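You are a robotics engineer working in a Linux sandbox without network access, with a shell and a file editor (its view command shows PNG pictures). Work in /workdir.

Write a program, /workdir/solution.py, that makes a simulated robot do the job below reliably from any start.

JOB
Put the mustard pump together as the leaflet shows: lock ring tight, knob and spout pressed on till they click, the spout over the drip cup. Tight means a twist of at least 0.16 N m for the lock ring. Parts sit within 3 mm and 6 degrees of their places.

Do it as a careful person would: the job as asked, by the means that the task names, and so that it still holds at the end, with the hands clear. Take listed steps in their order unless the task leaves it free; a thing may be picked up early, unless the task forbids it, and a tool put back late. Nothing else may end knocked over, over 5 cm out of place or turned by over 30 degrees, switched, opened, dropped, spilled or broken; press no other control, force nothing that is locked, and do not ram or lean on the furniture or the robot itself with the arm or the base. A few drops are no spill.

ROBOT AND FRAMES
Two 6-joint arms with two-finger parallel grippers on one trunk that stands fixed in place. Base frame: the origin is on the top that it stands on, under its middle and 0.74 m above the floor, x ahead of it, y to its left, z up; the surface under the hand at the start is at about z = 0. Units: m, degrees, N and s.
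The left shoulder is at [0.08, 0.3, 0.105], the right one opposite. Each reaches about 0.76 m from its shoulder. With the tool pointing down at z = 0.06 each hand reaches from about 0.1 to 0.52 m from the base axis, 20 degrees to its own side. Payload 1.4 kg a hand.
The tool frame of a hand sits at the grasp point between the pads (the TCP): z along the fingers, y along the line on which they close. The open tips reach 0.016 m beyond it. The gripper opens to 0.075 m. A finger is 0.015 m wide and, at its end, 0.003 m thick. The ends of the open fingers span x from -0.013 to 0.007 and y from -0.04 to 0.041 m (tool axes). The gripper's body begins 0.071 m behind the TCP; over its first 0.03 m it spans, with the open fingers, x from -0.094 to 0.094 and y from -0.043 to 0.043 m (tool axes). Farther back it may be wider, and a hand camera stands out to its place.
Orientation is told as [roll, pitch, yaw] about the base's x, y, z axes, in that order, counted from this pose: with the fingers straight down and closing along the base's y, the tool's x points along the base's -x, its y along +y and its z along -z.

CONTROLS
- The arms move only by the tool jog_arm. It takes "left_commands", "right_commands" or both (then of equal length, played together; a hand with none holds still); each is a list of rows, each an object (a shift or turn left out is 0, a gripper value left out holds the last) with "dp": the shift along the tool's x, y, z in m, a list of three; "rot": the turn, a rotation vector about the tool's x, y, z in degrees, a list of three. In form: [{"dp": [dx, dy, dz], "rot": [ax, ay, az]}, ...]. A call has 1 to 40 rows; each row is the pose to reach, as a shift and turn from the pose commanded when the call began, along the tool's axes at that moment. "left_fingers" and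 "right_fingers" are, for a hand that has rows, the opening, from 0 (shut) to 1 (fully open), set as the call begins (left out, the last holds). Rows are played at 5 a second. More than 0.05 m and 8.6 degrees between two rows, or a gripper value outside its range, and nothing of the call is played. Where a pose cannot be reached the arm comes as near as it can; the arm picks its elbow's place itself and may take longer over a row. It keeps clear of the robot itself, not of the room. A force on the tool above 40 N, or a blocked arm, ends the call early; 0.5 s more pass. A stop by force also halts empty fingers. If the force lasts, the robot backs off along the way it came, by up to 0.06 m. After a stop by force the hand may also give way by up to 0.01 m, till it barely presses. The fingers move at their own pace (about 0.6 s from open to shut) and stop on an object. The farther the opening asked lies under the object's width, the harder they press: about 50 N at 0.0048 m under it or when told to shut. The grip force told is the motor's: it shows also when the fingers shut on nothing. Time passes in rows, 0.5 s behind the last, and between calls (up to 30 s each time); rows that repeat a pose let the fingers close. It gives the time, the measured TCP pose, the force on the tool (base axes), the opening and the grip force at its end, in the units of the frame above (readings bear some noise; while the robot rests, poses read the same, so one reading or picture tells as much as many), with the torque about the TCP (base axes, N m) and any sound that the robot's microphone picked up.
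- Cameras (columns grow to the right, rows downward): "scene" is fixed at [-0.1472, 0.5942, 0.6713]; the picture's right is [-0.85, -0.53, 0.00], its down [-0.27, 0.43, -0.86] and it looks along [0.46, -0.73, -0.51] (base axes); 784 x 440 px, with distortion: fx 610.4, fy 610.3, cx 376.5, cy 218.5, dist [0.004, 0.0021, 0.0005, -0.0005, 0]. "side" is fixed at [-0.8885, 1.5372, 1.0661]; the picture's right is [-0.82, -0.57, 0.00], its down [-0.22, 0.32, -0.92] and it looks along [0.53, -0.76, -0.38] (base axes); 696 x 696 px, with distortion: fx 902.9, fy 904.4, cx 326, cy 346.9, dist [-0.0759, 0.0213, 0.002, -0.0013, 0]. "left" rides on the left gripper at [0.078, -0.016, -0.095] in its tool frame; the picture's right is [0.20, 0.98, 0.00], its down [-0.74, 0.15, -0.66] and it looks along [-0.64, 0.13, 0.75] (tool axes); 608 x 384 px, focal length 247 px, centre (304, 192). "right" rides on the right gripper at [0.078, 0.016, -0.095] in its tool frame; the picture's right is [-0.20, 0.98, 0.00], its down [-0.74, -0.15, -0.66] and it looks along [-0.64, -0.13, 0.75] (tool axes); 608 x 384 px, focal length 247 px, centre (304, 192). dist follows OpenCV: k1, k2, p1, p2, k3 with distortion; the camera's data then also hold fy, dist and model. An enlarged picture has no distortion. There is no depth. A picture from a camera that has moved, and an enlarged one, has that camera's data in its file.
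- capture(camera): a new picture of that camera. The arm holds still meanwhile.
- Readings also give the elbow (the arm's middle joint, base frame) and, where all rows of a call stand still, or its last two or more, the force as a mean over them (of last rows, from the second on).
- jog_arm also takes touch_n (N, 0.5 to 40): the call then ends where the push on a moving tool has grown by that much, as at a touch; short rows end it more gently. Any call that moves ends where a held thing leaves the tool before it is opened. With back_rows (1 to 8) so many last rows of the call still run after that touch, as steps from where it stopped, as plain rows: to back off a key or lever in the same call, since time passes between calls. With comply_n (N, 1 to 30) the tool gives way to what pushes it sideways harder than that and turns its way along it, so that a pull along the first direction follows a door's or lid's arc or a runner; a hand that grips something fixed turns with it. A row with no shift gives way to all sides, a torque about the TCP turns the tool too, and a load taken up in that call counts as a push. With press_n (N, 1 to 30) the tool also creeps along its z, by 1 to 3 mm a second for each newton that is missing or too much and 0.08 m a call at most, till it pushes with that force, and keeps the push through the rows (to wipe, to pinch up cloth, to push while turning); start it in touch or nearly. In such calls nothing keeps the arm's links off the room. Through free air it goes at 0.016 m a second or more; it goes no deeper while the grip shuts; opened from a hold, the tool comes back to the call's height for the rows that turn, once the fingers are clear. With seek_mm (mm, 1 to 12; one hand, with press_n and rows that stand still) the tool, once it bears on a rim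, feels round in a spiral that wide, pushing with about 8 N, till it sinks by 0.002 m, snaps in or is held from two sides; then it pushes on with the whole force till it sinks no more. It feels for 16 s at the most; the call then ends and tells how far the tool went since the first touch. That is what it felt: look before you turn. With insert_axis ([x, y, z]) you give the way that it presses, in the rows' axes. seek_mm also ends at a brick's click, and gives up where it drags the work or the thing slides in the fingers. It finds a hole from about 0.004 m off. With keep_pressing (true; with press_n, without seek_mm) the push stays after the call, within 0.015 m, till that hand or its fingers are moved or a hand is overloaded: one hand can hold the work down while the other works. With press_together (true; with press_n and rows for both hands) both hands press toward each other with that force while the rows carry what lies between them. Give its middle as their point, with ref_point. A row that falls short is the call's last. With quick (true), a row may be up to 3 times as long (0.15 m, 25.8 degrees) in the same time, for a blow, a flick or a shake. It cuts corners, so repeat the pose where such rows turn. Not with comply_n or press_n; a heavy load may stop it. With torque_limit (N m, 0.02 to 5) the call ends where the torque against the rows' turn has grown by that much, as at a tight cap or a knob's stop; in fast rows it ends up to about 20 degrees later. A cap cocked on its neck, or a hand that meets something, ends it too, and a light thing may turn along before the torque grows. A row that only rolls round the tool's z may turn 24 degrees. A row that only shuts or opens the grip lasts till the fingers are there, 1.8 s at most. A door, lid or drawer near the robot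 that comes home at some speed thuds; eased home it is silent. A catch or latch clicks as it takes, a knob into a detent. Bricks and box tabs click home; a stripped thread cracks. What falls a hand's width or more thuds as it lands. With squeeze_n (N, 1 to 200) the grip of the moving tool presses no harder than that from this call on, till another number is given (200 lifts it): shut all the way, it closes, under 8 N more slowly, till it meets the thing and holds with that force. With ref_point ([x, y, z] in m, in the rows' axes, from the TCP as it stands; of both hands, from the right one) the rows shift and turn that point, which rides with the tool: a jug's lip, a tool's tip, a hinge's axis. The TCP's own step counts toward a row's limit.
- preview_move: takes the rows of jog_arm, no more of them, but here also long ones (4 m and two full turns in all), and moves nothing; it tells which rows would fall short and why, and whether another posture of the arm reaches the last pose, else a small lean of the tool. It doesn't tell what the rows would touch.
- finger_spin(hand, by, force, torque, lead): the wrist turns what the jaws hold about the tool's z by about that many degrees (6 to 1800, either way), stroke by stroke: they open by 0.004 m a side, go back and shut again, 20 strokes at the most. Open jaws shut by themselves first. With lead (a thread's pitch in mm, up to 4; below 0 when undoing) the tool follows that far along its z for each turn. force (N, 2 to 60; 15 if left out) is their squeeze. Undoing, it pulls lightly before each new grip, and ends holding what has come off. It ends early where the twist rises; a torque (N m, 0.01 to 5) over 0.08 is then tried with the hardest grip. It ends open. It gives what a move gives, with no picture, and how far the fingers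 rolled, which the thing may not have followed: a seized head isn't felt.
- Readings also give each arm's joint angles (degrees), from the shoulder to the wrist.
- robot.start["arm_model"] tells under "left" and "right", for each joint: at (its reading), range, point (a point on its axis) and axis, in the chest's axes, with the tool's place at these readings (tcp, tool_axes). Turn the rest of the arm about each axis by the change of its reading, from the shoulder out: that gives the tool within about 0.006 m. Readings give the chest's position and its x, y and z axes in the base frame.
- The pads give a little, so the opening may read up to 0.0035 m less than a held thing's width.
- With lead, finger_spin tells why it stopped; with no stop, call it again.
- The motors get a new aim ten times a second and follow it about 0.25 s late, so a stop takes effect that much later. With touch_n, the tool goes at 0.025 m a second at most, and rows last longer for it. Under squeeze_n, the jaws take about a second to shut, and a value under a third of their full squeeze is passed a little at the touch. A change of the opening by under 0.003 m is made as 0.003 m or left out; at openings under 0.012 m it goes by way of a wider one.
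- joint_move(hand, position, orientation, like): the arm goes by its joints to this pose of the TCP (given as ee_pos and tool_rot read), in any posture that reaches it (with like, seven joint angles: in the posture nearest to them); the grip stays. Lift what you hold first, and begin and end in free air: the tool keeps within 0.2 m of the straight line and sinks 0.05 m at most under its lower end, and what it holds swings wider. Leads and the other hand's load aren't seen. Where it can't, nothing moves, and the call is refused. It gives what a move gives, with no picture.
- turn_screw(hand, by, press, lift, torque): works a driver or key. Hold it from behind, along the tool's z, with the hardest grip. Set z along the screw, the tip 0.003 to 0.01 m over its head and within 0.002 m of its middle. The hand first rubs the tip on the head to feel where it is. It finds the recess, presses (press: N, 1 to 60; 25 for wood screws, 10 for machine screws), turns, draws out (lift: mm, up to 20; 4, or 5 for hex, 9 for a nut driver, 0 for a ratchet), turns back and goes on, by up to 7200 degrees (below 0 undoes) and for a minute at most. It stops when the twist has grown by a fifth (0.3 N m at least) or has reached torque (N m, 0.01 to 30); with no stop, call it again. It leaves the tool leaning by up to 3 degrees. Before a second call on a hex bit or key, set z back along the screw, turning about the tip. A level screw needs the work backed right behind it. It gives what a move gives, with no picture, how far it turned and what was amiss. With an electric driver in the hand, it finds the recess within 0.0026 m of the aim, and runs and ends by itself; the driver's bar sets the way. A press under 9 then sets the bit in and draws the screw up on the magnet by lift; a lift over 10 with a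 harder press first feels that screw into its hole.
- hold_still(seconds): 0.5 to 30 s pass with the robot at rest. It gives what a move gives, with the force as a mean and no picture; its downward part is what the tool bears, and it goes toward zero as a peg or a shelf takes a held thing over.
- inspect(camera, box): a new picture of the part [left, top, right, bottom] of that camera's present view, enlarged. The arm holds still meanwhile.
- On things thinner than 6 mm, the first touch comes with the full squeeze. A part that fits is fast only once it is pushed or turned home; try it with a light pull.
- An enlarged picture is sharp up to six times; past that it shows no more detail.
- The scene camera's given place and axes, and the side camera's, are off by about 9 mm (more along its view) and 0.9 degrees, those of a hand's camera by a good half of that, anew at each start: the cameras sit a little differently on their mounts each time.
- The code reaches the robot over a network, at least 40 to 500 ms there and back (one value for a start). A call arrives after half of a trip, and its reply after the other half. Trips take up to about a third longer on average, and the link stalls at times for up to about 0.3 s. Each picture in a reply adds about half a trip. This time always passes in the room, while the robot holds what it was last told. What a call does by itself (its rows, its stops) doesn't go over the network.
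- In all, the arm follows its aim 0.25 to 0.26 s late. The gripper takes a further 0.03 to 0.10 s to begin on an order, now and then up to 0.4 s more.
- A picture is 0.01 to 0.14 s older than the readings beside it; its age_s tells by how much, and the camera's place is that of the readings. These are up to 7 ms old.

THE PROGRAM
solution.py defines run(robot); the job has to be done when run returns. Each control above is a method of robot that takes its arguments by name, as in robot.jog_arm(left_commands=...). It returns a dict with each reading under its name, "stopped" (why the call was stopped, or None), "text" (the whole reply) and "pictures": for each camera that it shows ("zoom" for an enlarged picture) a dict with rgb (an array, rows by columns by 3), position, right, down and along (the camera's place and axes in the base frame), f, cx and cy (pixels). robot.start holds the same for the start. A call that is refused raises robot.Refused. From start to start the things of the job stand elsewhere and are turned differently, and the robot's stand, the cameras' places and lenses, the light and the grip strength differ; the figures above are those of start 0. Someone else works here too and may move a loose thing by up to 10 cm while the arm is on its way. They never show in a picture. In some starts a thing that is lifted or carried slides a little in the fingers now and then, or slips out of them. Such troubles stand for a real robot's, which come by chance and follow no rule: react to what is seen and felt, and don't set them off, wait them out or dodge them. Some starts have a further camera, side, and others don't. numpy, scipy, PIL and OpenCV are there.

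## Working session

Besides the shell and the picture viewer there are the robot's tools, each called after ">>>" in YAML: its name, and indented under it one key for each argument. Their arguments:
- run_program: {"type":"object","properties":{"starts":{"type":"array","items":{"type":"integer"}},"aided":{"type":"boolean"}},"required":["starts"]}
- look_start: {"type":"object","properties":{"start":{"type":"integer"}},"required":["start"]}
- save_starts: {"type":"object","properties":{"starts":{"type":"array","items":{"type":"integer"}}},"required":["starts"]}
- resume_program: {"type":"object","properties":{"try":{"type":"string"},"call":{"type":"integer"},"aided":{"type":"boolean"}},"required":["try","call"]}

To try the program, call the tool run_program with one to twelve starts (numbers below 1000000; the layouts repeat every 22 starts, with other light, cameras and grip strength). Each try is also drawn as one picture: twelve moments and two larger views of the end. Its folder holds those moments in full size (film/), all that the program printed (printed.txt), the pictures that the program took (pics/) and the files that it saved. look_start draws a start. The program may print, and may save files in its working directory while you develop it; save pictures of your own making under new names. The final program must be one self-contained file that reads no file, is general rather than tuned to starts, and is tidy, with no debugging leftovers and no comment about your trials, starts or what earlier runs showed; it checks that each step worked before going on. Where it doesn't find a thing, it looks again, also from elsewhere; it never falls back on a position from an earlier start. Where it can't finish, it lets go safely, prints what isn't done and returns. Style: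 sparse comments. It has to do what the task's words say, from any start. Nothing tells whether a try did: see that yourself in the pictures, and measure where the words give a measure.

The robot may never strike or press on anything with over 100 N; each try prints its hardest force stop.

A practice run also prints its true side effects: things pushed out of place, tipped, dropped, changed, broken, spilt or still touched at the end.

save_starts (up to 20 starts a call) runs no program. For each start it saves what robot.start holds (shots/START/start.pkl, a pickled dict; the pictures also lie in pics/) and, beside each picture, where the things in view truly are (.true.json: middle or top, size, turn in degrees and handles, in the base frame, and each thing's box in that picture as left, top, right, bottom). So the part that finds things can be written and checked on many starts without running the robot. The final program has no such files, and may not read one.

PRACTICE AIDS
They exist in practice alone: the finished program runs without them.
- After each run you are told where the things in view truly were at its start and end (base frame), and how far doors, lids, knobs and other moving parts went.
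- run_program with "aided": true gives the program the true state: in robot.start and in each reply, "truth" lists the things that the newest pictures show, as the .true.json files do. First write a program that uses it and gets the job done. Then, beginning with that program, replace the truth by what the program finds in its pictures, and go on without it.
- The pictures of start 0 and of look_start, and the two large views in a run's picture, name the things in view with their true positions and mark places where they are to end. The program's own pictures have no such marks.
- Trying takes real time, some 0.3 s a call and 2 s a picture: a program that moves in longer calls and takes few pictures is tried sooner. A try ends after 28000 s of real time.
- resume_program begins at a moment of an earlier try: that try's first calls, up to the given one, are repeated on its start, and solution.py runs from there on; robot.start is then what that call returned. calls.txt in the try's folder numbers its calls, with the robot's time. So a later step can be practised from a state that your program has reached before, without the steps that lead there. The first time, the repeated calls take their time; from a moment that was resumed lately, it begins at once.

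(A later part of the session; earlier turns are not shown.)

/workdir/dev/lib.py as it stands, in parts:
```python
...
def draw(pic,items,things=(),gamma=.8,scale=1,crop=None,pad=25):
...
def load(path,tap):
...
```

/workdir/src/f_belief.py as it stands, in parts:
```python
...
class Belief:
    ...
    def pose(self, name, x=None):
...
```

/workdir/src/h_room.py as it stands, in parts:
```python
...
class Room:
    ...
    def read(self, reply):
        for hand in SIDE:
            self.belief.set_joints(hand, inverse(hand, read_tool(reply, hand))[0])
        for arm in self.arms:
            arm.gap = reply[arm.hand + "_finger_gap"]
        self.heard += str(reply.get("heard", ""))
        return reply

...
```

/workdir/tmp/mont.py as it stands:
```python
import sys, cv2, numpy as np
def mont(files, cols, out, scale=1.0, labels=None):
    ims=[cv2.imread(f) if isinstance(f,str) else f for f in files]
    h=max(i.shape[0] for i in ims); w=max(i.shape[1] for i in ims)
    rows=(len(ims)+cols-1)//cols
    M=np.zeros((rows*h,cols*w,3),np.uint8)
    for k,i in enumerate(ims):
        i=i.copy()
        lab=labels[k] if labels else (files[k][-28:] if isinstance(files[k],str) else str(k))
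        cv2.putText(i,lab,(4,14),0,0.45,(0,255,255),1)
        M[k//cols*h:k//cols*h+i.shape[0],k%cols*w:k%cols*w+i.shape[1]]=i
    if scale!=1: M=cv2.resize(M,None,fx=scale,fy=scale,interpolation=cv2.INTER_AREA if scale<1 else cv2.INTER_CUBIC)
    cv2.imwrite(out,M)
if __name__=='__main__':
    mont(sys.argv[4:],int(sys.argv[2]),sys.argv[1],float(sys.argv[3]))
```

>>> run_program:
  starts: [5,7,8,15,16,17,18,19,20,21]
  aided: true

```text
start 5: the program ran to its end; ended at 75 s after 29 calls; force stops 0; side effects: none; picture: runs/028_start5/film.png
truly, at the start (base frame, m): drip cup middle [0.327, -0.351, 0.028], turned 124.0 degrees; pump lid middle [0.396, 0.05, 0.029], turned -80.0 degrees; pump barrel middle [0.248, -0.008, 0.076], turned -7.0 degrees; valve ball middle [0.24, -0.32, 0.03], turned 90.0 degrees; pump spring middle [0.34, -0.08, 0.057], turned -90.0 degrees; pump plunger middle [0.46, -0.495, 0.052], turned 12.0 degrees; lock ring middle [0.226, -0.461, 0.024], turned 42.0 degrees; pump knob middle [0.331, -0.49, 0.028], turned 76.0 degrees; pump spout middle [0.475, -0.346, 0.019], turned 0.0 degrees; red napkin middle [0.431, 0.276, 0.018], its own corners [[0.449, 0.269, 0.008], [0.483, 0.195, 0.01], [0.409, 0.161, 0.001], [0.329, 0.378, 0.001]], 33% lying open; blue peg tin middle [0.22, 0.34, 0.015], turned -90.0 degrees; yellow t-shirt middle [0.291, -0.682, 0.032], its own corners (two of the hem, then the upper outer ends) [[0.295, -0.761, 0.001], [0.287, -0.689, 0.001], [0.389, -0.633, 0.001], [0.214, -0.737, 0.001]], the middle of its top edge [0.313, -0.598, 0.005], 21% lying open; green fry carton middle [0.32, 0.54, 0.012], turned -90.0 degrees; red fry carton middle [0.16, 0.54, 0.012], turned -90.0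 degrees; mustard well middle [0.29, -0.205, 0.077], turned -90.0 degrees; blue drying board middle [0.325, -0.205, 0.019], turned -90.0 degrees
truly, at the end (base frame, m): drip cup middle [0.327, -0.351, 0.028], turned 124.0 degrees; pump lid middle [0.396, 0.05, 0.029], turned -80.0 degrees; pump barrel middle [0.248, -0.008, 0.076], turned -7.0 degrees; valve ball middle [0.24, -0.32, 0.03], turned 90.0 degrees; pump spring middle [0.34, -0.08, 0.057], turned -90.0 degrees; pump plunger middle [0.46, -0.495, 0.052], turned 12.0 degrees; lock ring middle [0.226, -0.461, 0.024], turned 42.0 degrees; pump knob middle [0.331, -0.49, 0.028], turned 76.0 degrees; pump spout middle [0.475, -0.346, 0.019], turned 0.0 degrees; yellow t-shirt middle [0.291, -0.682, 0.032], its own corners (two of the hem, then the upper outer ends) [[0.295, -0.761, 0.001], [0.287, -0.689, 0.001], [0.389, -0.633, 0.001], [0.214, -0.737, 0.001]], the middle of its top edge [0.313, -0.598, 0.005], 21% lying open; green fry carton middle [0.32, 0.54, 0.012], turned -90.0 degrees; red fry carton middle [0.16, 0.54, 0.012], turned -90.0 degrees; blue peg tin middle [0.22, 0.34, 0.015], turned -90.0 degrees; red napkin middle [0.431, 0.276, 0.018], its own corners [[0.449, 0.269, 0.008], [0.483, 0.195, 0.01], [0.409, 0.161, 0.001], [0.329, 0.378, 0.001]], 33% lying open; mustard well middle [0.29, -0.205, 0.077], turned -90.0 degrees; blue drying board middle [0.325, -0.205, 0.019], turned -90.0 degrees

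start 7: the program ran to its end; ended at 93 s after 31 calls; force stops 0; side effects: none; picture: runs/028_start7/film.png
truly, at the start (base frame, m): drip cup middle [0.477, -0.441, 0.028], turned -61.0 degrees; pump lid middle [0.463, 0.118, 0.029], turned -19.0 degrees; pump barrel middle [0.305, 0.049, 0.076], turned 117.0 degrees; valve ball middle [0.29, -0.27, 0.03], turned 90.0 degrees; pump spring middle [0.39, -0.03, 0.057], turned -90.0 degrees; pump plunger middle [0.505, -0.177, 0.052], turned -90.0 degrees; lock ring middle [0.254, -0.335, 0.024], turned -7.0 degrees; pump knob middle [0.37, -0.41, 0.028], turned -90.0 degrees; pump spout middle [0.494, -0.33, 0.021], turned -16.0 degrees; red napkin middle [0.481, 0.326, 0.018], its own corners [[0.499, 0.319, 0.008], [0.533, 0.245, 0.01], [0.459, 0.211, 0.001], [0.379, 0.428, 0.001]], 33% lying open; mustard well middle [0.34, -0.155, 0.077], turned -90.0 degrees; clothes peg middle [0.26, 0.295, 0.006], turned -90.0 degrees; blue drying board middle [0.375, -0.155, 0.019], turned -90.0 degrees; blue peg tin middle [0.27, 0.39, 0.015], turned -90.0 degrees; pump leaflet middle [0.659, -0.151, 0.133], turned -90.0 degrees; green fry carton middle [0.37, 0.59, 0.012], turned -90.0 degrees
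truly, at the end (base frame, m): drip cup middle [0.477, -0.441, 0.028], turned -61.0 degrees; pump lid middle [0.463, 0.118, 0.029], turned -19.0 degrees; pump barrel middle [0.305, 0.049, 0.076], turned 117.0 degrees; valve ball middle [0.29, -0.27, 0.03], turned 90.0 degrees; pump spring middle [0.39, -0.03, 0.057], turned -90.0 degrees; pump plunger middle [0.505, -0.177, 0.052], turned -90.0 degrees; lock ring middle [0.254, -0.335, 0.024], turned -7.0 degrees; pump knob middle [0.37, -0.41, 0.028], turned -90.0 degrees; pump spout middle [0.494, -0.33, 0.021], turned -16.0 degrees; yellow t-shirt middle [0.341, -0.632, 0.032], its own corners (two of the hem, then the upper outer ends) [[0.345, -0.711, 0.001], [0.337, -0.639, 0.001], [0.439, -0.583, 0.001], [0.264, -0.687, 0.001]], the middle of its top edge [0.363, -0.548, 0.005], 21% lying open; green fry carton middle [0.37, 0.59, 0.012], turned -90.0 degrees; red fry carton middle [0.21, 0.59, 0.012], turned -90.0 degrees; blue peg tin middle [0.27, 0.39, 0.015], turned -90.0 degrees; red napkin middle [0.481, 0.326, 0.018], its own corners [[0.499, 0.319, 0.008], [0.533, 0.245, 0.01], [0.459, 0.211, 0.001], [0.379, 0.428, 0.001]], 33% lying open; clothes peg middle [0.26, 0.295, 0.006], turned -90.0 degrees
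truly, parts that move: pizza box lid flap turns from 90 (shut) to 0 (open) degrees: 0 at the start, 0 to 0 on the way, 0 at the end; pizza box left lid wing turns from 90 (shut) to 0 (open) degrees: 0 at the start, 0 to 0 on the way, 0 at the end

start 8: the program ran to its end; ended at 74 s after 29 calls; force stops 0; side effects: none; picture: runs/028_start8/film.png
truly, at the start (base frame, m): drip cup middle [0.5, -0.253, 0.028], turned 50.0 degrees; pump lid middle [0.474, 0.06, 0.029], turned 174.0 degrees; pump barrel middle [0.244, -0.065, 0.076], turned -144.0 degrees; valve ball middle [0.29, -0.32, 0.03], turned 90.0 degrees; pump spring middle [0.39, -0.08, 0.057], turned -90.0 degrees; pump plunger middle [0.506, -0.386, 0.052], turned 144.0 degrees; lock ring middle [0.24, -0.385, 0.024], turned 164.0 degrees; pump knob middle [0.467, -0.467, 0.028], turned -142.0 degrees; pump spout middle [0.361, -0.442, 0.021], turned -105.0 degrees; red napkin middle [0.481, 0.276, 0.018], its own corners [[0.499, 0.269, 0.008], [0.533, 0.195, 0.01], [0.459, 0.161, 0.001], [0.379, 0.378, 0.001]], 33% lying open; blue peg tin middle [0.27, 0.34, 0.015], turned -90.0 degrees; clothes peg middle [0.26, 0.245, 0.006], turned -90.0 degrees; mustard well middle [0.34, -0.207, 0.077], turned -89.0 degrees; blue drying board middle [0.375, -0.205, 0.019], turned -90.0 degrees; green fry carton middle [0.37, 0.54, 0.012], turned -90.0 degrees; yellow t-shirt middle [0.341, -0.682, 0.032], its own corners (two of the hem, then the upper outer ends) [[0.345, -0.761, 0.001], [0.337, -0.689, 0.001], [0.439, -0.633, 0.001], [0.264, -0.737, 0.001]], the middle of its top edge [0.363, -0.598, 0.005], 21% lying open
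truly, at the end (base frame, m): drip cup middle [0.5, -0.253, 0.028], turned 50.0 degrees; pump lid middle [0.474, 0.06, 0.029], turned 174.0 degrees; pump barrel middle [0.244, -0.065, 0.076], turned -144.0 degrees; valve ball middle [0.29, -0.32, 0.03], turned 90.0 degrees; pump spring middle [0.39, -0.08, 0.057], turned -90.0 degrees; pump plunger middle [0.506, -0.386, 0.052], turned 144.0 degrees; lock ring middle [0.24, -0.385, 0.024], turned 164.0 degrees; pump knob middle [0.467, -0.467, 0.028], turned -142.0 degrees; pump spout middle [0.361, -0.442, 0.021], turned -105.0 degrees; green fry carton middle [0.37, 0.54, 0.012], turned -90.0 degrees; yellow t-shirt middle [0.341, -0.682, 0.032], its own corners (two of the hem, then the upper outer ends) [[0.345, -0.761, 0.001], [0.337, -0.689, 0.001], [0.439, -0.633, 0.001], [0.264, -0.737, 0.001]], the middle of its top edge [0.363, -0.598, 0.005], 21% lying open; pizza box lid flap middle [0.285, 0.625, 0.002], turned to 0.0 degrees (shut 90.0, open 0.0); pizza box left lid wing middle [0.393, 0.735, 0.002], turned to 0.0 degrees (shut 90.0, open 0.0); red fry carton middle [0.21, 0.54, 0.012], turned -90.0 degrees; pizza box lid middle [0.285, 0.738, 0.002], turned to 0.0 degrees (shut 90.0, open 0.0); blue peg tin middle [0.27, 0.34, 0.015], turned -90.0 degrees
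truly, parts that move: pizza box lid flap turns from 90 (shut) to 0 (open) degrees: 0 at the start, 0 to 0 on the way, 0 at the end; pizza box left lid wing turns from 90 (shut) to 0 (open) degrees: 0 at the start, 0 to 0 on the way, 0 at the end; pizza box lid turns from 90 (shut) to 0 (open) degrees: 0 at the start, 0 to 0 on the way, 0 at the end

start 15: the program ran to its end; ended at 91 s after 30 calls; force stops 0; side effects: none; picture: runs/028_start15/film.png
truly, at the start (base frame, m): drip cup middle [0.445, -0.365, 0.028], turned -44.0 degrees; pump lid middle [0.345, 0.037, 0.029], turned 165.0 degrees; pump barrel middle [0.152, -0.066, 0.064], turned -124.0 degrees; valve ball middle [0.24, -0.32, 0.03], turned 90.0 degrees; pump spring middle [0.34, -0.08, 0.057], turned -90.0 degrees; pump plunger middle [0.354, -0.416, 0.052], turned -159.0 degrees; lock ring middle [0.189, -0.394, 0.024], turned 26.0 degrees; pump knob middle [0.444, -0.588, 0.016], turned 99.0 degrees; pump spout middle [0.338, -0.375, 0.051], turned -90.0 degrees; red napkin middle [0.431, 0.276, 0.018], its own corners [[0.449, 0.269, 0.008], [0.483, 0.195, 0.01], [0.409, 0.161, 0.001], [0.329, 0.378, 0.001]], 33% lying open; blue peg tin middle [0.22, 0.34, 0.015], turned -90.0 degrees; yellow t-shirt middle [0.291, -0.682, 0.032], its own corners (two of the hem, then the upper outer ends) [[0.295, -0.761, 0.001], [0.287, -0.689, 0.001], [0.389, -0.633, 0.001], [0.214, -0.737, 0.001]], the middle of its top edge [0.313, -0.598, 0.005], 21% lying open; green fry carton middle [0.32, 0.54, 0.012], turned -90.0 degrees; red fry carton middle [0.16, 0.54, 0.012], turned -90.0 degrees; mustard well middle [0.29, -0.205, 0.077], turned -90.0 degrees; blue drying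 board middle [0.325, -0.205, 0.019], turned -90.0 degrees
truly, at the end (base frame, m): drip cup middle [0.445, -0.365, 0.028], turned -44.0 degrees; pump lid middle [0.345, 0.037, 0.029], turned 165.0 degrees; pump barrel middle [0.152, -0.066, 0.064], turned -124.0 degrees; valve ball middle [0.24, -0.32, 0.03], turned 90.0 degrees; pump spring middle [0.34, -0.08, 0.057], turned -90.0 degrees; pump plunger middle [0.354, -0.416, 0.052], turned -159.0 degrees; lock ring middle [0.189, -0.394, 0.024], turned 26.0 degrees; pump knob middle [0.444, -0.588, 0.016], turned 99.0 degrees; pump spout middle [0.338, -0.375, 0.051], turned -90.0 degrees; green fry carton middle [0.32, 0.54, 0.012], turned -90.0 degrees; yellow t-shirt middle [0.291, -0.682, 0.032], its own corners (two of the hem, then the upper outer ends) [[0.295, -0.761, 0.001], [0.287, -0.689, 0.001], [0.389, -0.633, 0.001], [0.214, -0.737, 0.001]], the middle of its top edge [0.313, -0.598, 0.005], 21% lying open; pizza box left lid wing middle [0.343, 0.735, 0.002], turned to 0.0 degrees (shut 90.0, open 0.0); pizza box lid flap middle [0.235, 0.625, 0.002], turned to 0.0 degrees (shut 90.0, open 0.0); pizza box lid middle [0.235, 0.738, 0.002], turned to 0.0 degrees (shut 90.0, open 0.0); red fry carton middle [0.16, 0.54, 0.012], turned -90.0 degrees; pizza box left back ear middle [0.353, 0.857, 0.002], turned to 0.0 degrees (shut 90.0, open 0.0)
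truly, parts that move: pizza box left lid wing turns from 90 (shut) to 0 (open) degrees: 0 at the start, 0 to 0 on the way, 0 at the end; pizza box lid flap turns from 90 (shut) to 0 (open) degrees: 0 at the start, 0 to 0 on the way, 0 at the end; pizza box lid turns from 90 (shut) to 0 (open) degrees: 0 at the start, 0 to 0 on the way, 0 at the end; pizza box left back ear turns from 90 (shut) to 0 (open) degrees: 0 at the start, 0 to 0 on the way, 0 at the end

start 16: the program ran to its end; ended at 98 s after 29 calls; force stops 0; side effects: none; picture: runs/028_start16/film.png
truly, at the start (base frame, m): drip cup middle [0.436, -0.447, 0.028], turned -142.0 degrees; pump lid middle [0.437, 0.055, 0.029], turned -90.0 degrees; pump barrel middle [0.26, 0.051, 0.076], turned 116.0 degrees; valve ball middle [0.29, -0.27, 0.03], turned 90.0 degrees; pump spring middle [0.39, -0.03, 0.057], turned -90.0 degrees; pump plunger middle [0.483, -0.193, 0.052], turned 67.0 degrees; lock ring middle [0.214, -0.344, 0.02], turned 101.0 degrees; pump knob middle [0.449, -0.325, 0.028], turned 104.0 degrees; pump spout middle [0.357, -0.337, 0.021], turned -28.0 degrees; red napkin middle [0.481, 0.326, 0.018], its own corners [[0.499, 0.319, 0.008], [0.533, 0.245, 0.01], [0.459, 0.211, 0.001], [0.379, 0.428, 0.001]], 33% lying open; mustard well middle [0.34, -0.155, 0.077], turned -90.0 degrees; clothes peg middle [0.26, 0.295, 0.006], turned -90.0 degrees; blue drying board middle [0.375, -0.155, 0.019], turned -90.0 degrees; blue peg tin middle [0.27, 0.39, 0.015], turned -90.0 degrees; pump leaflet middle [0.656, -0.151, 0.133], turned -90.0 degrees; green fry carton middle [0.37, 0.59, 0.012], turned -90.0 degrees
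truly, at the end (base frame, m): drip cup middle [0.436, -0.447, 0.028], turned -142.0 degrees; pump lid middle [0.437, 0.055, 0.029], turned -90.0 degrees; pump barrel middle [0.26, 0.051, 0.076], turned 116.0 degrees; valve ball middle [0.29, -0.27, 0.03], turned 90.0 degrees; pump spring middle [0.39, -0.03, 0.057], turned -90.0 degrees; pump plunger middle [0.483, -0.193, 0.052], turned 67.0 degrees; lock ring middle [0.214, -0.344, 0.02], turned 101.0 degrees; pump knob middle [0.449, -0.325, 0.028], turned 104.0 degrees; pump spout middle [0.357, -0.337, 0.021], turned -28.0 degrees; yellow t-shirt middle [0.341, -0.632, 0.032], its own corners (two of the hem, then the upper outer ends) [[0.345, -0.711, 0.001], [0.337, -0.639, 0.001], [0.439, -0.583, 0.001], [0.264, -0.687, 0.001]], the middle of its top edge [0.363, -0.548, 0.005], 21% lying open; green fry carton middle [0.37, 0.59, 0.012], turned -90.0 degrees; blue peg tin middle [0.27, 0.39, 0.015], turned -90.0 degrees; red napkin middle [0.481, 0.326, 0.018], its own corners [[0.499, 0.319, 0.008], [0.533, 0.245, 0.01], [0.459, 0.211, 0.001], [0.379, 0.428, 0.001]], 33% lying open; clothes peg middle [0.26, 0.295, 0.006], turned -90.0 degrees

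start 17: the program crashed; ended at 14 s after 3 calls; force stops 0; side effects: none; picture: runs/028_start17/film.png
truly, at the start (base frame, m): drip cup middle [0.511, -0.218, 0.028], turned -55.0 degrees; pump lid middle [0.48, 0.145, 0.026], turned 91.0 degrees; pump barrel middle [0.161, 0.091, 0.018], turned 69.0 degrees; valve ball middle [0.29, -0.27, 0.03], turned 90.0 degrees; pump spring middle [0.39, -0.03, 0.057], turned -90.0 degrees; pump plunger middle [0.565, -0.101, 0.035], turned -128.0 degrees; lock ring middle [0.323, -0.484, 0.012], turned 34.0 degrees; pump knob middle [0.483, -0.36, 0.028], turned -63.0 degrees; pump spout middle [0.41, -0.277, 0.021], turned 26.0 degrees; red napkin middle [0.481, 0.326, 0.018], its own corners [[0.499, 0.319, 0.008], [0.533, 0.245, 0.01], [0.459, 0.211, 0.001], [0.379, 0.428, 0.001]], 33% lying open; mustard well middle [0.34, -0.155, 0.077], turned -90.0 degrees; clothes peg middle [0.26, 0.295, 0.006], turned -90.0 degrees; blue drying board middle [0.375, -0.155, 0.019], turned -90.0 degrees; blue peg tin middle [0.27, 0.39, 0.015], turned -90.0 degrees; pump leaflet middle [0.664, -0.188, 0.133], turned -89.0 degrees; green fry carton middle [0.37, 0.59, 0.012], turned -90.0 degrees
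truly, at the end (base frame, m): drip cup middle [0.511, -0.218, 0.028], turned -55.0 degrees; pump lid middle [0.48, 0.145, 0.026], turned 91.0 degrees; pump barrel middle [0.161, 0.091, 0.018], turned 69.0 degrees; valve ball middle [0.29, -0.27, 0.03], turned 90.0 degrees; pump spring middle [0.39, -0.03, 0.057], turned -90.0 degrees; pump plunger middle [0.565, -0.101, 0.035], turned -128.0 degrees; lock ring middle [0.323, -0.484, 0.012], turned 34.0 degrees; pump knob middle [0.483, -0.36, 0.028], turned -63.0 degrees; pump spout middle [0.41, -0.277, 0.021], turned 26.0 degrees; yellow t-shirt middle [0.341, -0.632, 0.032], its own corners (two of the hem, then the upper outer ends) [[0.345, -0.711, 0.001], [0.337, -0.639, 0.001], [0.439, -0.583, 0.001], [0.264, -0.687, 0.001]], the middle of its top edge [0.363, -0.548, 0.005], 21% lying open; green fry carton middle [0.37, 0.59, 0.012], turned -90.0 degrees; pizza box lid flap middle [0.285, 0.675, 0.002], turned to 0.0 degrees (shut 90.0, open 0.0); red fry carton middle [0.21, 0.59, 0.012], turned -90.0 degrees; pizza box left lid wing middle [0.393, 0.785, 0.002], turned to 0.0 degrees (shut 90.0, open 0.0); blue peg tin middle [0.27, 0.39, 0.015], turned -90.0 degrees; pizza box lid middle [0.285, 0.788, 0.002], turned to 0.0 degrees (shut 90.0, open 0.0)
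truly, parts that move: pizza box lid flap turns from 90 (shut) to 0 (open) degrees: 0 at the start, 0 to 0 on the way, 0 at the end; pizza box left lid wing turns from 90 (shut) to 0 (open) degrees: 0 at the start, 0 to 0 on the way, 0 at the end; pizza box lid turns from 90 (shut) to 0 (open) degrees: 0 at the start, 0 to 0 on the way, 0 at the end
Traceback (most recent call last):
  File "solution.py", line 5, in run
    job.pics=room.calibrate(); save(job,'s_survey'); tap.log('pics',len(job.pics))
             ~~~~~~~~~~~~~~^^
  File "/workdir/src/h_room.py", line 255, in calibrate
    pics = [scene] * self.register(scene)
           ~~~~~~~~^~~~~~~~~~~~~~~~~~~~~~
TypeError: can't multiply sequence by non-int of type 'numpy.bool'

start 18: the program ran to its end; ended at 96 s after 31 calls; force stops 0; side effects: none; picture: runs/028_start18/film.png
truly, at the start (base frame, m): drip cup middle [0.391, -0.31, 0.028], turned -108.0 degrees; pump lid middle [0.373, 0.069, 0.029], turned -54.0 degrees; pump barrel middle [0.194, -0.011, 0.076], turned 136.0 degrees; valve ball middle [0.24, -0.32, 0.03], turned 90.0 degrees; pump spring middle [0.34, -0.08, 0.057], turned -90.0 degrees; pump plunger middle [0.444, -0.056, 0.052], turned -147.0 degrees; lock ring middle [0.153, -0.409, 0.018], turned 33.0 degrees; pump knob middle [0.285, -0.496, 0.028], turned -68.0 degrees; pump spout middle [0.297, -0.413, 0.021], turned -66.0 degrees; red napkin middle [0.431, 0.276, 0.018], its own corners [[0.449, 0.269, 0.008], [0.483, 0.195, 0.01], [0.409, 0.161, 0.001], [0.329, 0.378, 0.001]], 33% lying open; blue peg tin middle [0.22, 0.34, 0.015], turned -90.0 degrees; yellow t-shirt middle [0.291, -0.682, 0.032], its own corners (two of the hem, then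 the upper outer ends) [[0.295, -0.761, 0.001], [0.287, -0.689, 0.001], [0.389, -0.633, 0.001], [0.214, -0.737, 0.001]], the middle of its top edge [0.313, -0.598, 0.005], 21% lying open; clothes peg middle [0.21, 0.245, 0.006], turned -90.0 degrees; green fry carton middle [0.32, 0.54, 0.012], turned -90.0 degrees; red fry carton middle [0.16, 0.54, 0.012], turned -90.0 degrees; mustard well middle [0.29, -0.205, 0.077], turned -90.0 degrees
truly, at the end (base frame, m): drip cup middle [0.391, -0.31, 0.028], turned -108.0 degrees; pump lid middle [0.373, 0.069, 0.029], turned -54.0 degrees; pump barrel middle [0.194, -0.011, 0.076], turned 136.0 degrees; valve ball middle [0.24, -0.32, 0.03], turned 90.0 degrees; pump spring middle [0.34, -0.08, 0.057], turned -90.0 degrees; pump plunger middle [0.444, -0.056, 0.052], turned -147.0 degrees; lock ring middle [0.153, -0.409, 0.018], turned 33.0 degrees; pump knob middle [0.285, -0.496, 0.028], turned -68.0 degrees; pump spout middle [0.297, -0.413, 0.021], turned -66.0 degrees; green fry carton middle [0.32, 0.54, 0.012], turned -90.0 degrees; yellow t-shirt middle [0.291, -0.682, 0.032], its own corners (two of the hem, then the upper outer ends) [[0.295, -0.761, 0.001], [0.287, -0.689, 0.001], [0.389, -0.633, 0.001], [0.214, -0.737, 0.001]], the middle of its top edge [0.313, -0.598, 0.005], 21% lying open; pizza box left lid wing middle [0.343, 0.735, 0.002], turned to 0.0 degrees (shut 90.0, open 0.0); pizza box lid flap middle [0.235, 0.625, 0.002], turned to 0.0 degrees (shut 90.0, open 0.0); pizza box lid middle [0.235, 0.738, 0.002], turned to 0.0 degrees (shut 90.0, open 0.0); red fry carton middle [0.16, 0.54, 0.012], turned -90.0 degrees; pizza box left back ear middle [0.353, 0.857, 0.002], turned to 0.0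 degrees (shut 90.0, open 0.0)
truly, parts that move: pizza box left lid wing turns from 90 (shut) to 0 (open) degrees: 0 at the start, 0 to 0 on the way, 0 at the end; pizza box lid flap turns from 90 (shut) to 0 (open) degrees: 0 at the start, 0 to 0 on the way, 0 at the end; pizza box lid turns from 90 (shut) to 0 (open) degrees: 0 at the start, 0 to 0 on the way, 0 at the end; pizza box left back ear turns from 90 (shut) to 0 (open) degrees: 0 at the start, 0 to 0 on the way, 0 at the end

start 19: the program ran to its end; ended at 88 s after 32 calls; force stops 0; side effects: none; picture: runs/028_start19/film.png
truly, at the start (base frame, m): drip cup middle [0.509, -0.401, 0.028], turned -115.0 degrees; pump lid middle [0.38, 0.026, 0.029], turned 59.0 degrees; pump barrel middle [0.235, -0.078, 0.076], turned 140.0 degrees; valve ball middle [0.29, -0.32, 0.03], turned 90.0 degrees; pump spring middle [0.39, -0.08, 0.057], turned -90.0 degrees; pump plunger middle [0.524, -0.17, 0.052], turned -106.0 degrees; lock ring middle [0.216, -0.334, 0.021], turned 101.0 degrees; pump knob middle [0.326, -0.495, 0.028], turned -46.0 degrees; pump spout middle [0.487, -0.12, 0.021], turned -142.0 degrees; red napkin middle [0.481, 0.276, 0.018], its own corners [[0.499, 0.269, 0.008], [0.533, 0.195, 0.01], [0.459, 0.161, 0.001], [0.379, 0.378, 0.001]], 33% lying open; blue peg tin middle [0.27, 0.34, 0.015], turned -90.0 degrees; clothes peg middle [0.26, 0.245, 0.006], turned -90.0 degrees; mustard well middle [0.34, -0.206, 0.077], turned -89.0 degrees; blue drying board middle [0.375, -0.205, 0.019], turned -90.0 degrees; green fry carton middle [0.37, 0.54, 0.012], turned -90.0 degrees; yellow t-shirt middle [0.341, -0.682, 0.032], its own corners (two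 of the hem, then the upper outer ends) [[0.345, -0.761, 0.001], [0.337, -0.689, 0.001], [0.439, -0.633, 0.001], [0.264, -0.737, 0.001]], the middle of its top edge [0.363, -0.598, 0.005], 21% lying open
truly, at the end (base frame, m): drip cup middle [0.509, -0.401, 0.028], turned -115.0 degrees; pump lid middle [0.38, 0.026, 0.029], turned 59.0 degrees; pump barrel middle [0.235, -0.078, 0.076], turned 140.0 degrees; valve ball middle [0.29, -0.32, 0.03], turned 90.0 degrees; pump spring middle [0.39, -0.08, 0.057], turned -90.0 degrees; pump plunger middle [0.524, -0.17, 0.052], turned -106.0 degrees; lock ring middle [0.216, -0.334, 0.021], turned 101.0 degrees; pump knob middle [0.326, -0.495, 0.028], turned -46.0 degrees; pump spout middle [0.487, -0.12, 0.021], turned -142.0 degrees; yellow t-shirt middle [0.341, -0.682, 0.032], its own corners (two of the hem, then the upper outer ends) [[0.345, -0.761, 0.001], [0.337, -0.689, 0.001], [0.439, -0.633, 0.001], [0.264, -0.737, 0.001]], the middle of its top edge [0.363, -0.598, 0.005], 21% lying open; blue peg tin middle [0.27, 0.34, 0.015], turned -90.0 degrees; red napkin middle [0.481, 0.276, 0.018], its own corners [[0.499, 0.269, 0.008], [0.533, 0.195, 0.01], [0.459, 0.161, 0.001], [0.379, 0.378, 0.001]], 33% lying open; mustard well middle [0.34, -0.206, 0.077], turned -89.0 degrees; clothes peg middle [0.26, 0.245, 0.006], turned -90.0 degrees; blue drying board middle [0.375, -0.205, 0.019], turned -90.0 degrees

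start 20: the program ran to its end; ended at 82 s after 29 calls; force stops 0; side effects: none; picture: runs/028_start20/film.png
truly, at the start (base frame, m): drip cup middle [0.504, -0.308, 0.028], turned 34.0 degrees; pump lid middle [0.464, 0.144, 0.029], turned 156.0 degrees; pump barrel middle [0.31, 0.076, 0.076], turned -174.0 degrees; valve ball middle [0.29, -0.22, 0.03], turned 90.0 degrees; pump spring middle [0.39, 0.02, 0.057], turned -90.0 degrees; pump plunger middle [0.49, -0.11, 0.052], turned -103.0 degrees; lock ring middle [0.263, -0.383, 0.024], turned 109.0 degrees; pump knob middle [0.389, -0.42, 0.018], turned -25.0 degrees; pump spout middle [0.407, -0.27, 0.021], turned -54.0 degrees; red napkin middle [0.481, 0.376, 0.018], its own corners [[0.499, 0.369, 0.008], [0.533, 0.295, 0.01], [0.459, 0.261, 0.001], [0.379, 0.478, 0.001]], 33% lying open; clothes peg middle [0.26, 0.345, 0.006], turned -90.0 degrees; mustard well middle [0.34, -0.105, 0.077], turned -90.0 degrees; blue peg tin middle [0.27, 0.44, 0.015], turned -90.0 degrees; blue drying board middle [0.375, -0.105, 0.019], turned -90.0 degrees; yellow t-shirt middle [0.341, -0.582, 0.032], its own corners (two of the hem, then the upper outer ends) [[0.345, -0.661, 0.001], [0.337, -0.589, 0.001], [0.439, -0.533, 0.001], [0.264, -0.637, 0.001]], the middle of its top edge [0.363, -0.498, 0.005], 21% lying open; pump leaflet middle [0.66, -0.105, 0.133], turned -90.0 degrees
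truly, at the end (base frame, m): drip cup middle [0.504, -0.308, 0.028], turned 34.0 degrees; pump lid middle [0.464, 0.144, 0.029], turned 156.0 degrees; pump barrel middle [0.31, 0.076, 0.076], turned -174.0 degrees; valve ball middle [0.29, -0.22, 0.03], turned 90.0 degrees; pump spring middle [0.39, 0.02, 0.057], turned -90.0 degrees; pump plunger middle [0.49, -0.11, 0.052], turned -103.0 degrees; lock ring middle [0.263, -0.383, 0.024], turned 109.0 degrees; pump knob middle [0.389, -0.42, 0.018], turned -25.0 degrees; pump spout middle [0.407, -0.27, 0.021], turned -54.0 degrees; yellow t-shirt middle [0.341, -0.582, 0.032], its own corners (two of the hem, then the upper outer ends) [[0.345, -0.661, 0.001], [0.337, -0.589, 0.001], [0.439, -0.533, 0.001], [0.264, -0.637, 0.001]], the middle of its top edge [0.363, -0.498, 0.005], 21% lying open; green fry carton middle [0.37, 0.64, 0.012], turned -90.0 degrees; blue peg tin middle [0.27, 0.44, 0.015], turned -90.0 degrees; red fry carton middle [0.21, 0.64, 0.012], turned -90.0 degrees; pizza box lid flap middle [0.285, 0.725, 0.002], turned to 0.0 degrees (shut 90.0, open 0.0); red napkin middle [0.481, 0.376, 0.018], its own corners [[0.499, 0.369, 0.008], [0.533, 0.295, 0.01], [0.459, 0.261, 0.001], [0.379, 0.478, 0.001]], 33% lying open; pizza box left lid wing middle [0.393, 0.835, 0.002], turned to 0.0 degrees (shut 90.0, open 0.0)
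truly, parts that move: pizza box left back ear turns from 90 (shut) to 0 (open) degrees: 0 at the start, 0 to 0 on the way, 0 at the end; pizza box lid flap turns from 90 (shut) to 0 (open) degrees: 0 at the start, 0 to 0 on the way, 0 at the end; pizza box left lid wing turns from 90 (shut) to 0 (open) degrees: 0 at the start, 0 to 0 on the way, 0 at the end

start 21: the program ran to its end; ended at 94 s after 29 calls; force stops 0; side effects: none; picture: runs/028_start21/film.png
truly, at the start (base frame, m): drip cup middle [0.371, -0.423, 0.028], turned 11.0 degrees; pump lid middle [0.45, 0.042, 0.029], turned 57.0 degrees; pump barrel middle [0.138, -0.069, 0.018], turned 90.0 degrees; valve ball middle [0.29, -0.32, 0.03], turned 90.0 degrees; pump spring middle [0.39, -0.08, 0.057], turned -90.0 degrees; pump plunger middle [0.511, -0.124, 0.052], turned -75.0 degrees; lock ring middle [0.272, -0.517, 0.02], turned -33.0 degrees; pump knob middle [0.356, -0.497, 0.028], turned 94.0 degrees; pump spout middle [0.411, -0.326, 0.021], turned -107.0 degrees; red napkin middle [0.481, 0.276, 0.018], its own corners [[0.499, 0.269, 0.008], [0.533, 0.195, 0.01], [0.459, 0.161, 0.001], [0.379, 0.378, 0.001]], 33% lying open; blue peg tin middle [0.27, 0.34, 0.015], turned -90.0 degrees; clothes peg middle [0.26, 0.245, 0.006], turned -90.0 degrees; mustard well middle [0.34, -0.205, 0.077], turned -90.0 degrees; blue drying board middle [0.375, -0.205, 0.019], turned -90.0 degrees; green fry carton middle [0.37, 0.54, 0.012], turned -90.0 degrees; yellow t-shirt middle [0.341, -0.682, 0.032], its own corners (two of the hem, then the upper outer ends) [[0.345, -0.761, 0.001], [0.337, -0.689, 0.001], [0.439, -0.633, 0.001], [0.264, -0.737, 0.001]], the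 middle of its top edge [0.363, -0.598, 0.005], 21% lying open
truly, at the end (base frame, m): drip cup middle [0.371, -0.423, 0.028], turned 11.0 degrees; pump lid middle [0.45, 0.042, 0.029], turned 57.0 degrees; pump barrel middle [0.138, -0.069, 0.018], turned 90.0 degrees; valve ball middle [0.29, -0.32, 0.03], turned 90.0 degrees; pump spring middle [0.39, -0.08, 0.057], turned -90.0 degrees; pump plunger middle [0.511, -0.124, 0.052], turned -75.0 degrees; lock ring middle [0.272, -0.517, 0.02], turned -33.0 degrees; pump knob middle [0.356, -0.497, 0.028], turned 94.0 degrees; pump spout middle [0.411, -0.326, 0.021], turned -107.0 degrees; green fry carton middle [0.37, 0.54, 0.012], turned -90.0 degrees; yellow t-shirt middle [0.341, -0.682, 0.032], its own corners (two of the hem, then the upper outer ends) [[0.345, -0.761, 0.001], [0.337, -0.689, 0.001], [0.439, -0.633, 0.001], [0.264, -0.737, 0.001]], the middle of its top edge [0.363, -0.598, 0.005], 21% lying open; pizza box lid flap middle [0.285, 0.625, 0.002], turned to 0.0 degrees (shut 90.0, open 0.0); pizza box left lid wing middle [0.393, 0.735, 0.002], turned to 0.0 degrees (shut 90.0, open 0.0); red fry carton middle [0.21, 0.54, 0.012], turned -90.0 degrees; pizza box lid middle [0.285, 0.738, 0.002], turned to 0.0 degrees (shut 90.0, open 0.0); blue peg tin middle [0.27, 0.34, 0.015], turned -90.0 degrees
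truly, parts that move: pizza box lid flap turns from 90 (shut) to 0 (open) degrees: 0 at the start, 0 to 0 on the way, 0 at the end; pizza box left lid wing turns from 90 (shut) to 0 (open) degrees: 0 at the start, 0 to 0 on the way, 0 at the end; pizza box lid turns from 90 (shut) to 0 (open) degrees: 0 at the start, 0 to 0 on the way, 0 at the end; pizza box right lid wing turns from 90 (shut) to 0 (open) degrees: 0 at the start, 0 to 0 on the way, 0 at the end
```

```bash
cd /workdir; sed -i 's/pics = \[scene\] \* self.register(scene)/pics = [scene] if self.register(scene) else []/' src/h_room.py
for n in 5 7 8 15 16 18 19 20 21; do cp runs/028_start$n/s_survey.pkl dev/sv$n.pkl; echo -n "$n: "; grep -o '[slr]:[a-z]* [0-9.]*!*' runs/028_start$n/log.txt | awk '{printf "%s%s ", substr($1,1,1) substr($1,3,1), $2}' | sed 's/0\././g'; tail -1 runs/028_start$n/log.txt; done; cat runs/028_start17/log.txt; ls runs/028_start17/pics
```

```text
5: sw.77 sb.61 sw.66 lw.55 lb.62 lw.54 lw.29! lb.57 lw.64! lw.68 lb.69 lw.71 lw.78 lb.69 lw.78 lw.58 lb.64 lw.60 rw.51 rb.77 rw.60 rw.49 rb.75 rw.68 rw.61 rb.64 rw.61 rw.70 rb.52 rw.73 rw.62 rb.42 rw.63 #29 t75 c3 pics 11
7: sw.59 sb.63 sw.59 lw.60 lb.51 lw.58 lw.70 lb.58 lw.68 lw.59 lb.40! lw.60 lw.89 lb.55 lw.90 lw.48 lb.50 lw.52 rw.66 rb.76 rw.71 rw.67 rb.82 rw.69 rw.76 rb.71 rw.76 rw1.00 rb.69 rw.99 rw.71 rb.73 rw.71 #31 t93 c3 pics 11
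8: sw.57 sb.61 sw.62 lw.70 lb.52 lw.68 lw.79 lb.71 lw.82 lw.65 lb.64 lw.65 lw.56 lb.63 lw.57 lw.76 lb.50 lw.76 rw.61 rb.71 rw.62 rw.72 rb.80 rw.71 rw.67 rb.66 rw.67 rw.70 rb.86 rw.71 rw.73 rb.64 rw.74 #29 t74 c3 pics 11
15: sw.69 sb.76 sw.76 lw.61 lb.67 lw.61 lw.79 lb.85 lw.80 lw.60 lb.60 lw.62 lw.52 lb.62 lw.55 lw.61 lb.69 lw.62 rw.60 rb.61 rw.59 rw.67 rb.67 rw.67 rw.74 rb.62 rw.75 rw.64 rb.69 rw.63 rw.85 rb.67 rw.95 #30 t91 c3 pics 11
16: sw.96 sb.56 sw.73 lw.88 lb.76 lw.80 lw.66 lb.83 lw.66 lw.59 lb.54 lw.58 lw.31! lb.49 lw.28! lw.61 lb.75 lw.61 rw.48! rb.57 rw.32! rw.51 rb.38! rw.57 rw.69 rb.79 rw.71 rw.53 rb.53 rw.54 rw.52 rb.61 rw.54 #29 t98 c4 pics 11
18: sw.68 sb.63 sw.63 lw.60 lb.71 lw.70 lw.63 lb.65 lw.67 lw.69 lb.81 lw.70 lw.74 lb.72 lw.73 lw.49 lb.59 lw.50 rw.64 rb.70 rw.58 rw.65 rb.71 rw.66 rw.66 rb.63 rw.66 rw.67 rb.57 rw.64 rw.61 rb.69 rw.61 #31 t96 c3 pics 11
19: sw.89 sb.68 sw.52 lw.77 lb.74 lw.77 lw.56 lb.73 lw.57 lw.69 lb.72 lw.61 lw.75 lb.69 lw.75 lw.70 lb.72 lw.70 rw.65 rb.72 rw.65 rw.71 rb.67 rw.70 rw.70 rb.75 rw.71 rw.61 rb.67 rw.59 rw.64 rb.73 rw.64 #32 t88 c4 pics 11
20: sw.59 sb.71 sw.63 lw.63 lb.62 lw.64 lw.75 lb.65 lw.78 lw.72 lb.57 lw.70 lw.65 lb.58 lw.63 lw.64 lb.50 lw.63 rw.65 rb.59 rw.44! rw.54 rb.50 rw.62 rw.63 rb.60 rw.63 rw.62 rb.66 rw.56 rw.64 rb.53 rw.65 #29 t82 c4 pics 11
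21: sw.91 sb.65 sw.63 lw.61 lb.59 lw.54 lw.84 lb.73 lw.83 lw.71 lb.55 lw.72 lw.62 lb.67 lw.61 lw.63 lb.55 lw.63 rw.58 rb.72 rw.63 rw.64 rb.70 rw.65 rw.67 rb.77 rw.68 rw.73 rb.74 rw.73 rw.58 rb.56 rw.59 #29 t94 c3 pics 11
000_left.json
000_left.png
000_right.json
000_right.png
000_scene.json
000_scene.png
000_side.json
000_side.png
005_zoom.json
005_zoom.png
```

```bash
cd /workdir; cat > tmp/a.py <<'E'
exec(open('/workdir/dev/lib.py').read())
import sys
n=sys.argv[1]
tap=type('T',(),{})(); job=load(f'dev/sv{n}.pkl',tap); room=job.room
ims=[]
for p in job.pics:
    im=draw(p,[(BOARD,room.pose('board')),(WELL,room.pose('well'))])
    im=cv2.resize(im,(608,384)); ims.append(im if p.camera=='scene' else im[::-1,::-1])
while len(ims)%3: ims.append(0*ims[0])
cv2.imwrite('tmp/m.jpg',np.vstack([np.hstack(ims[i:i+3]) for i in range(0,len(ims),3)]))
print([p.size for p in job.pics][:2])
E
python tmp/a.py 16
```

```text
[array([784, 443]), array([608, 384])]
```

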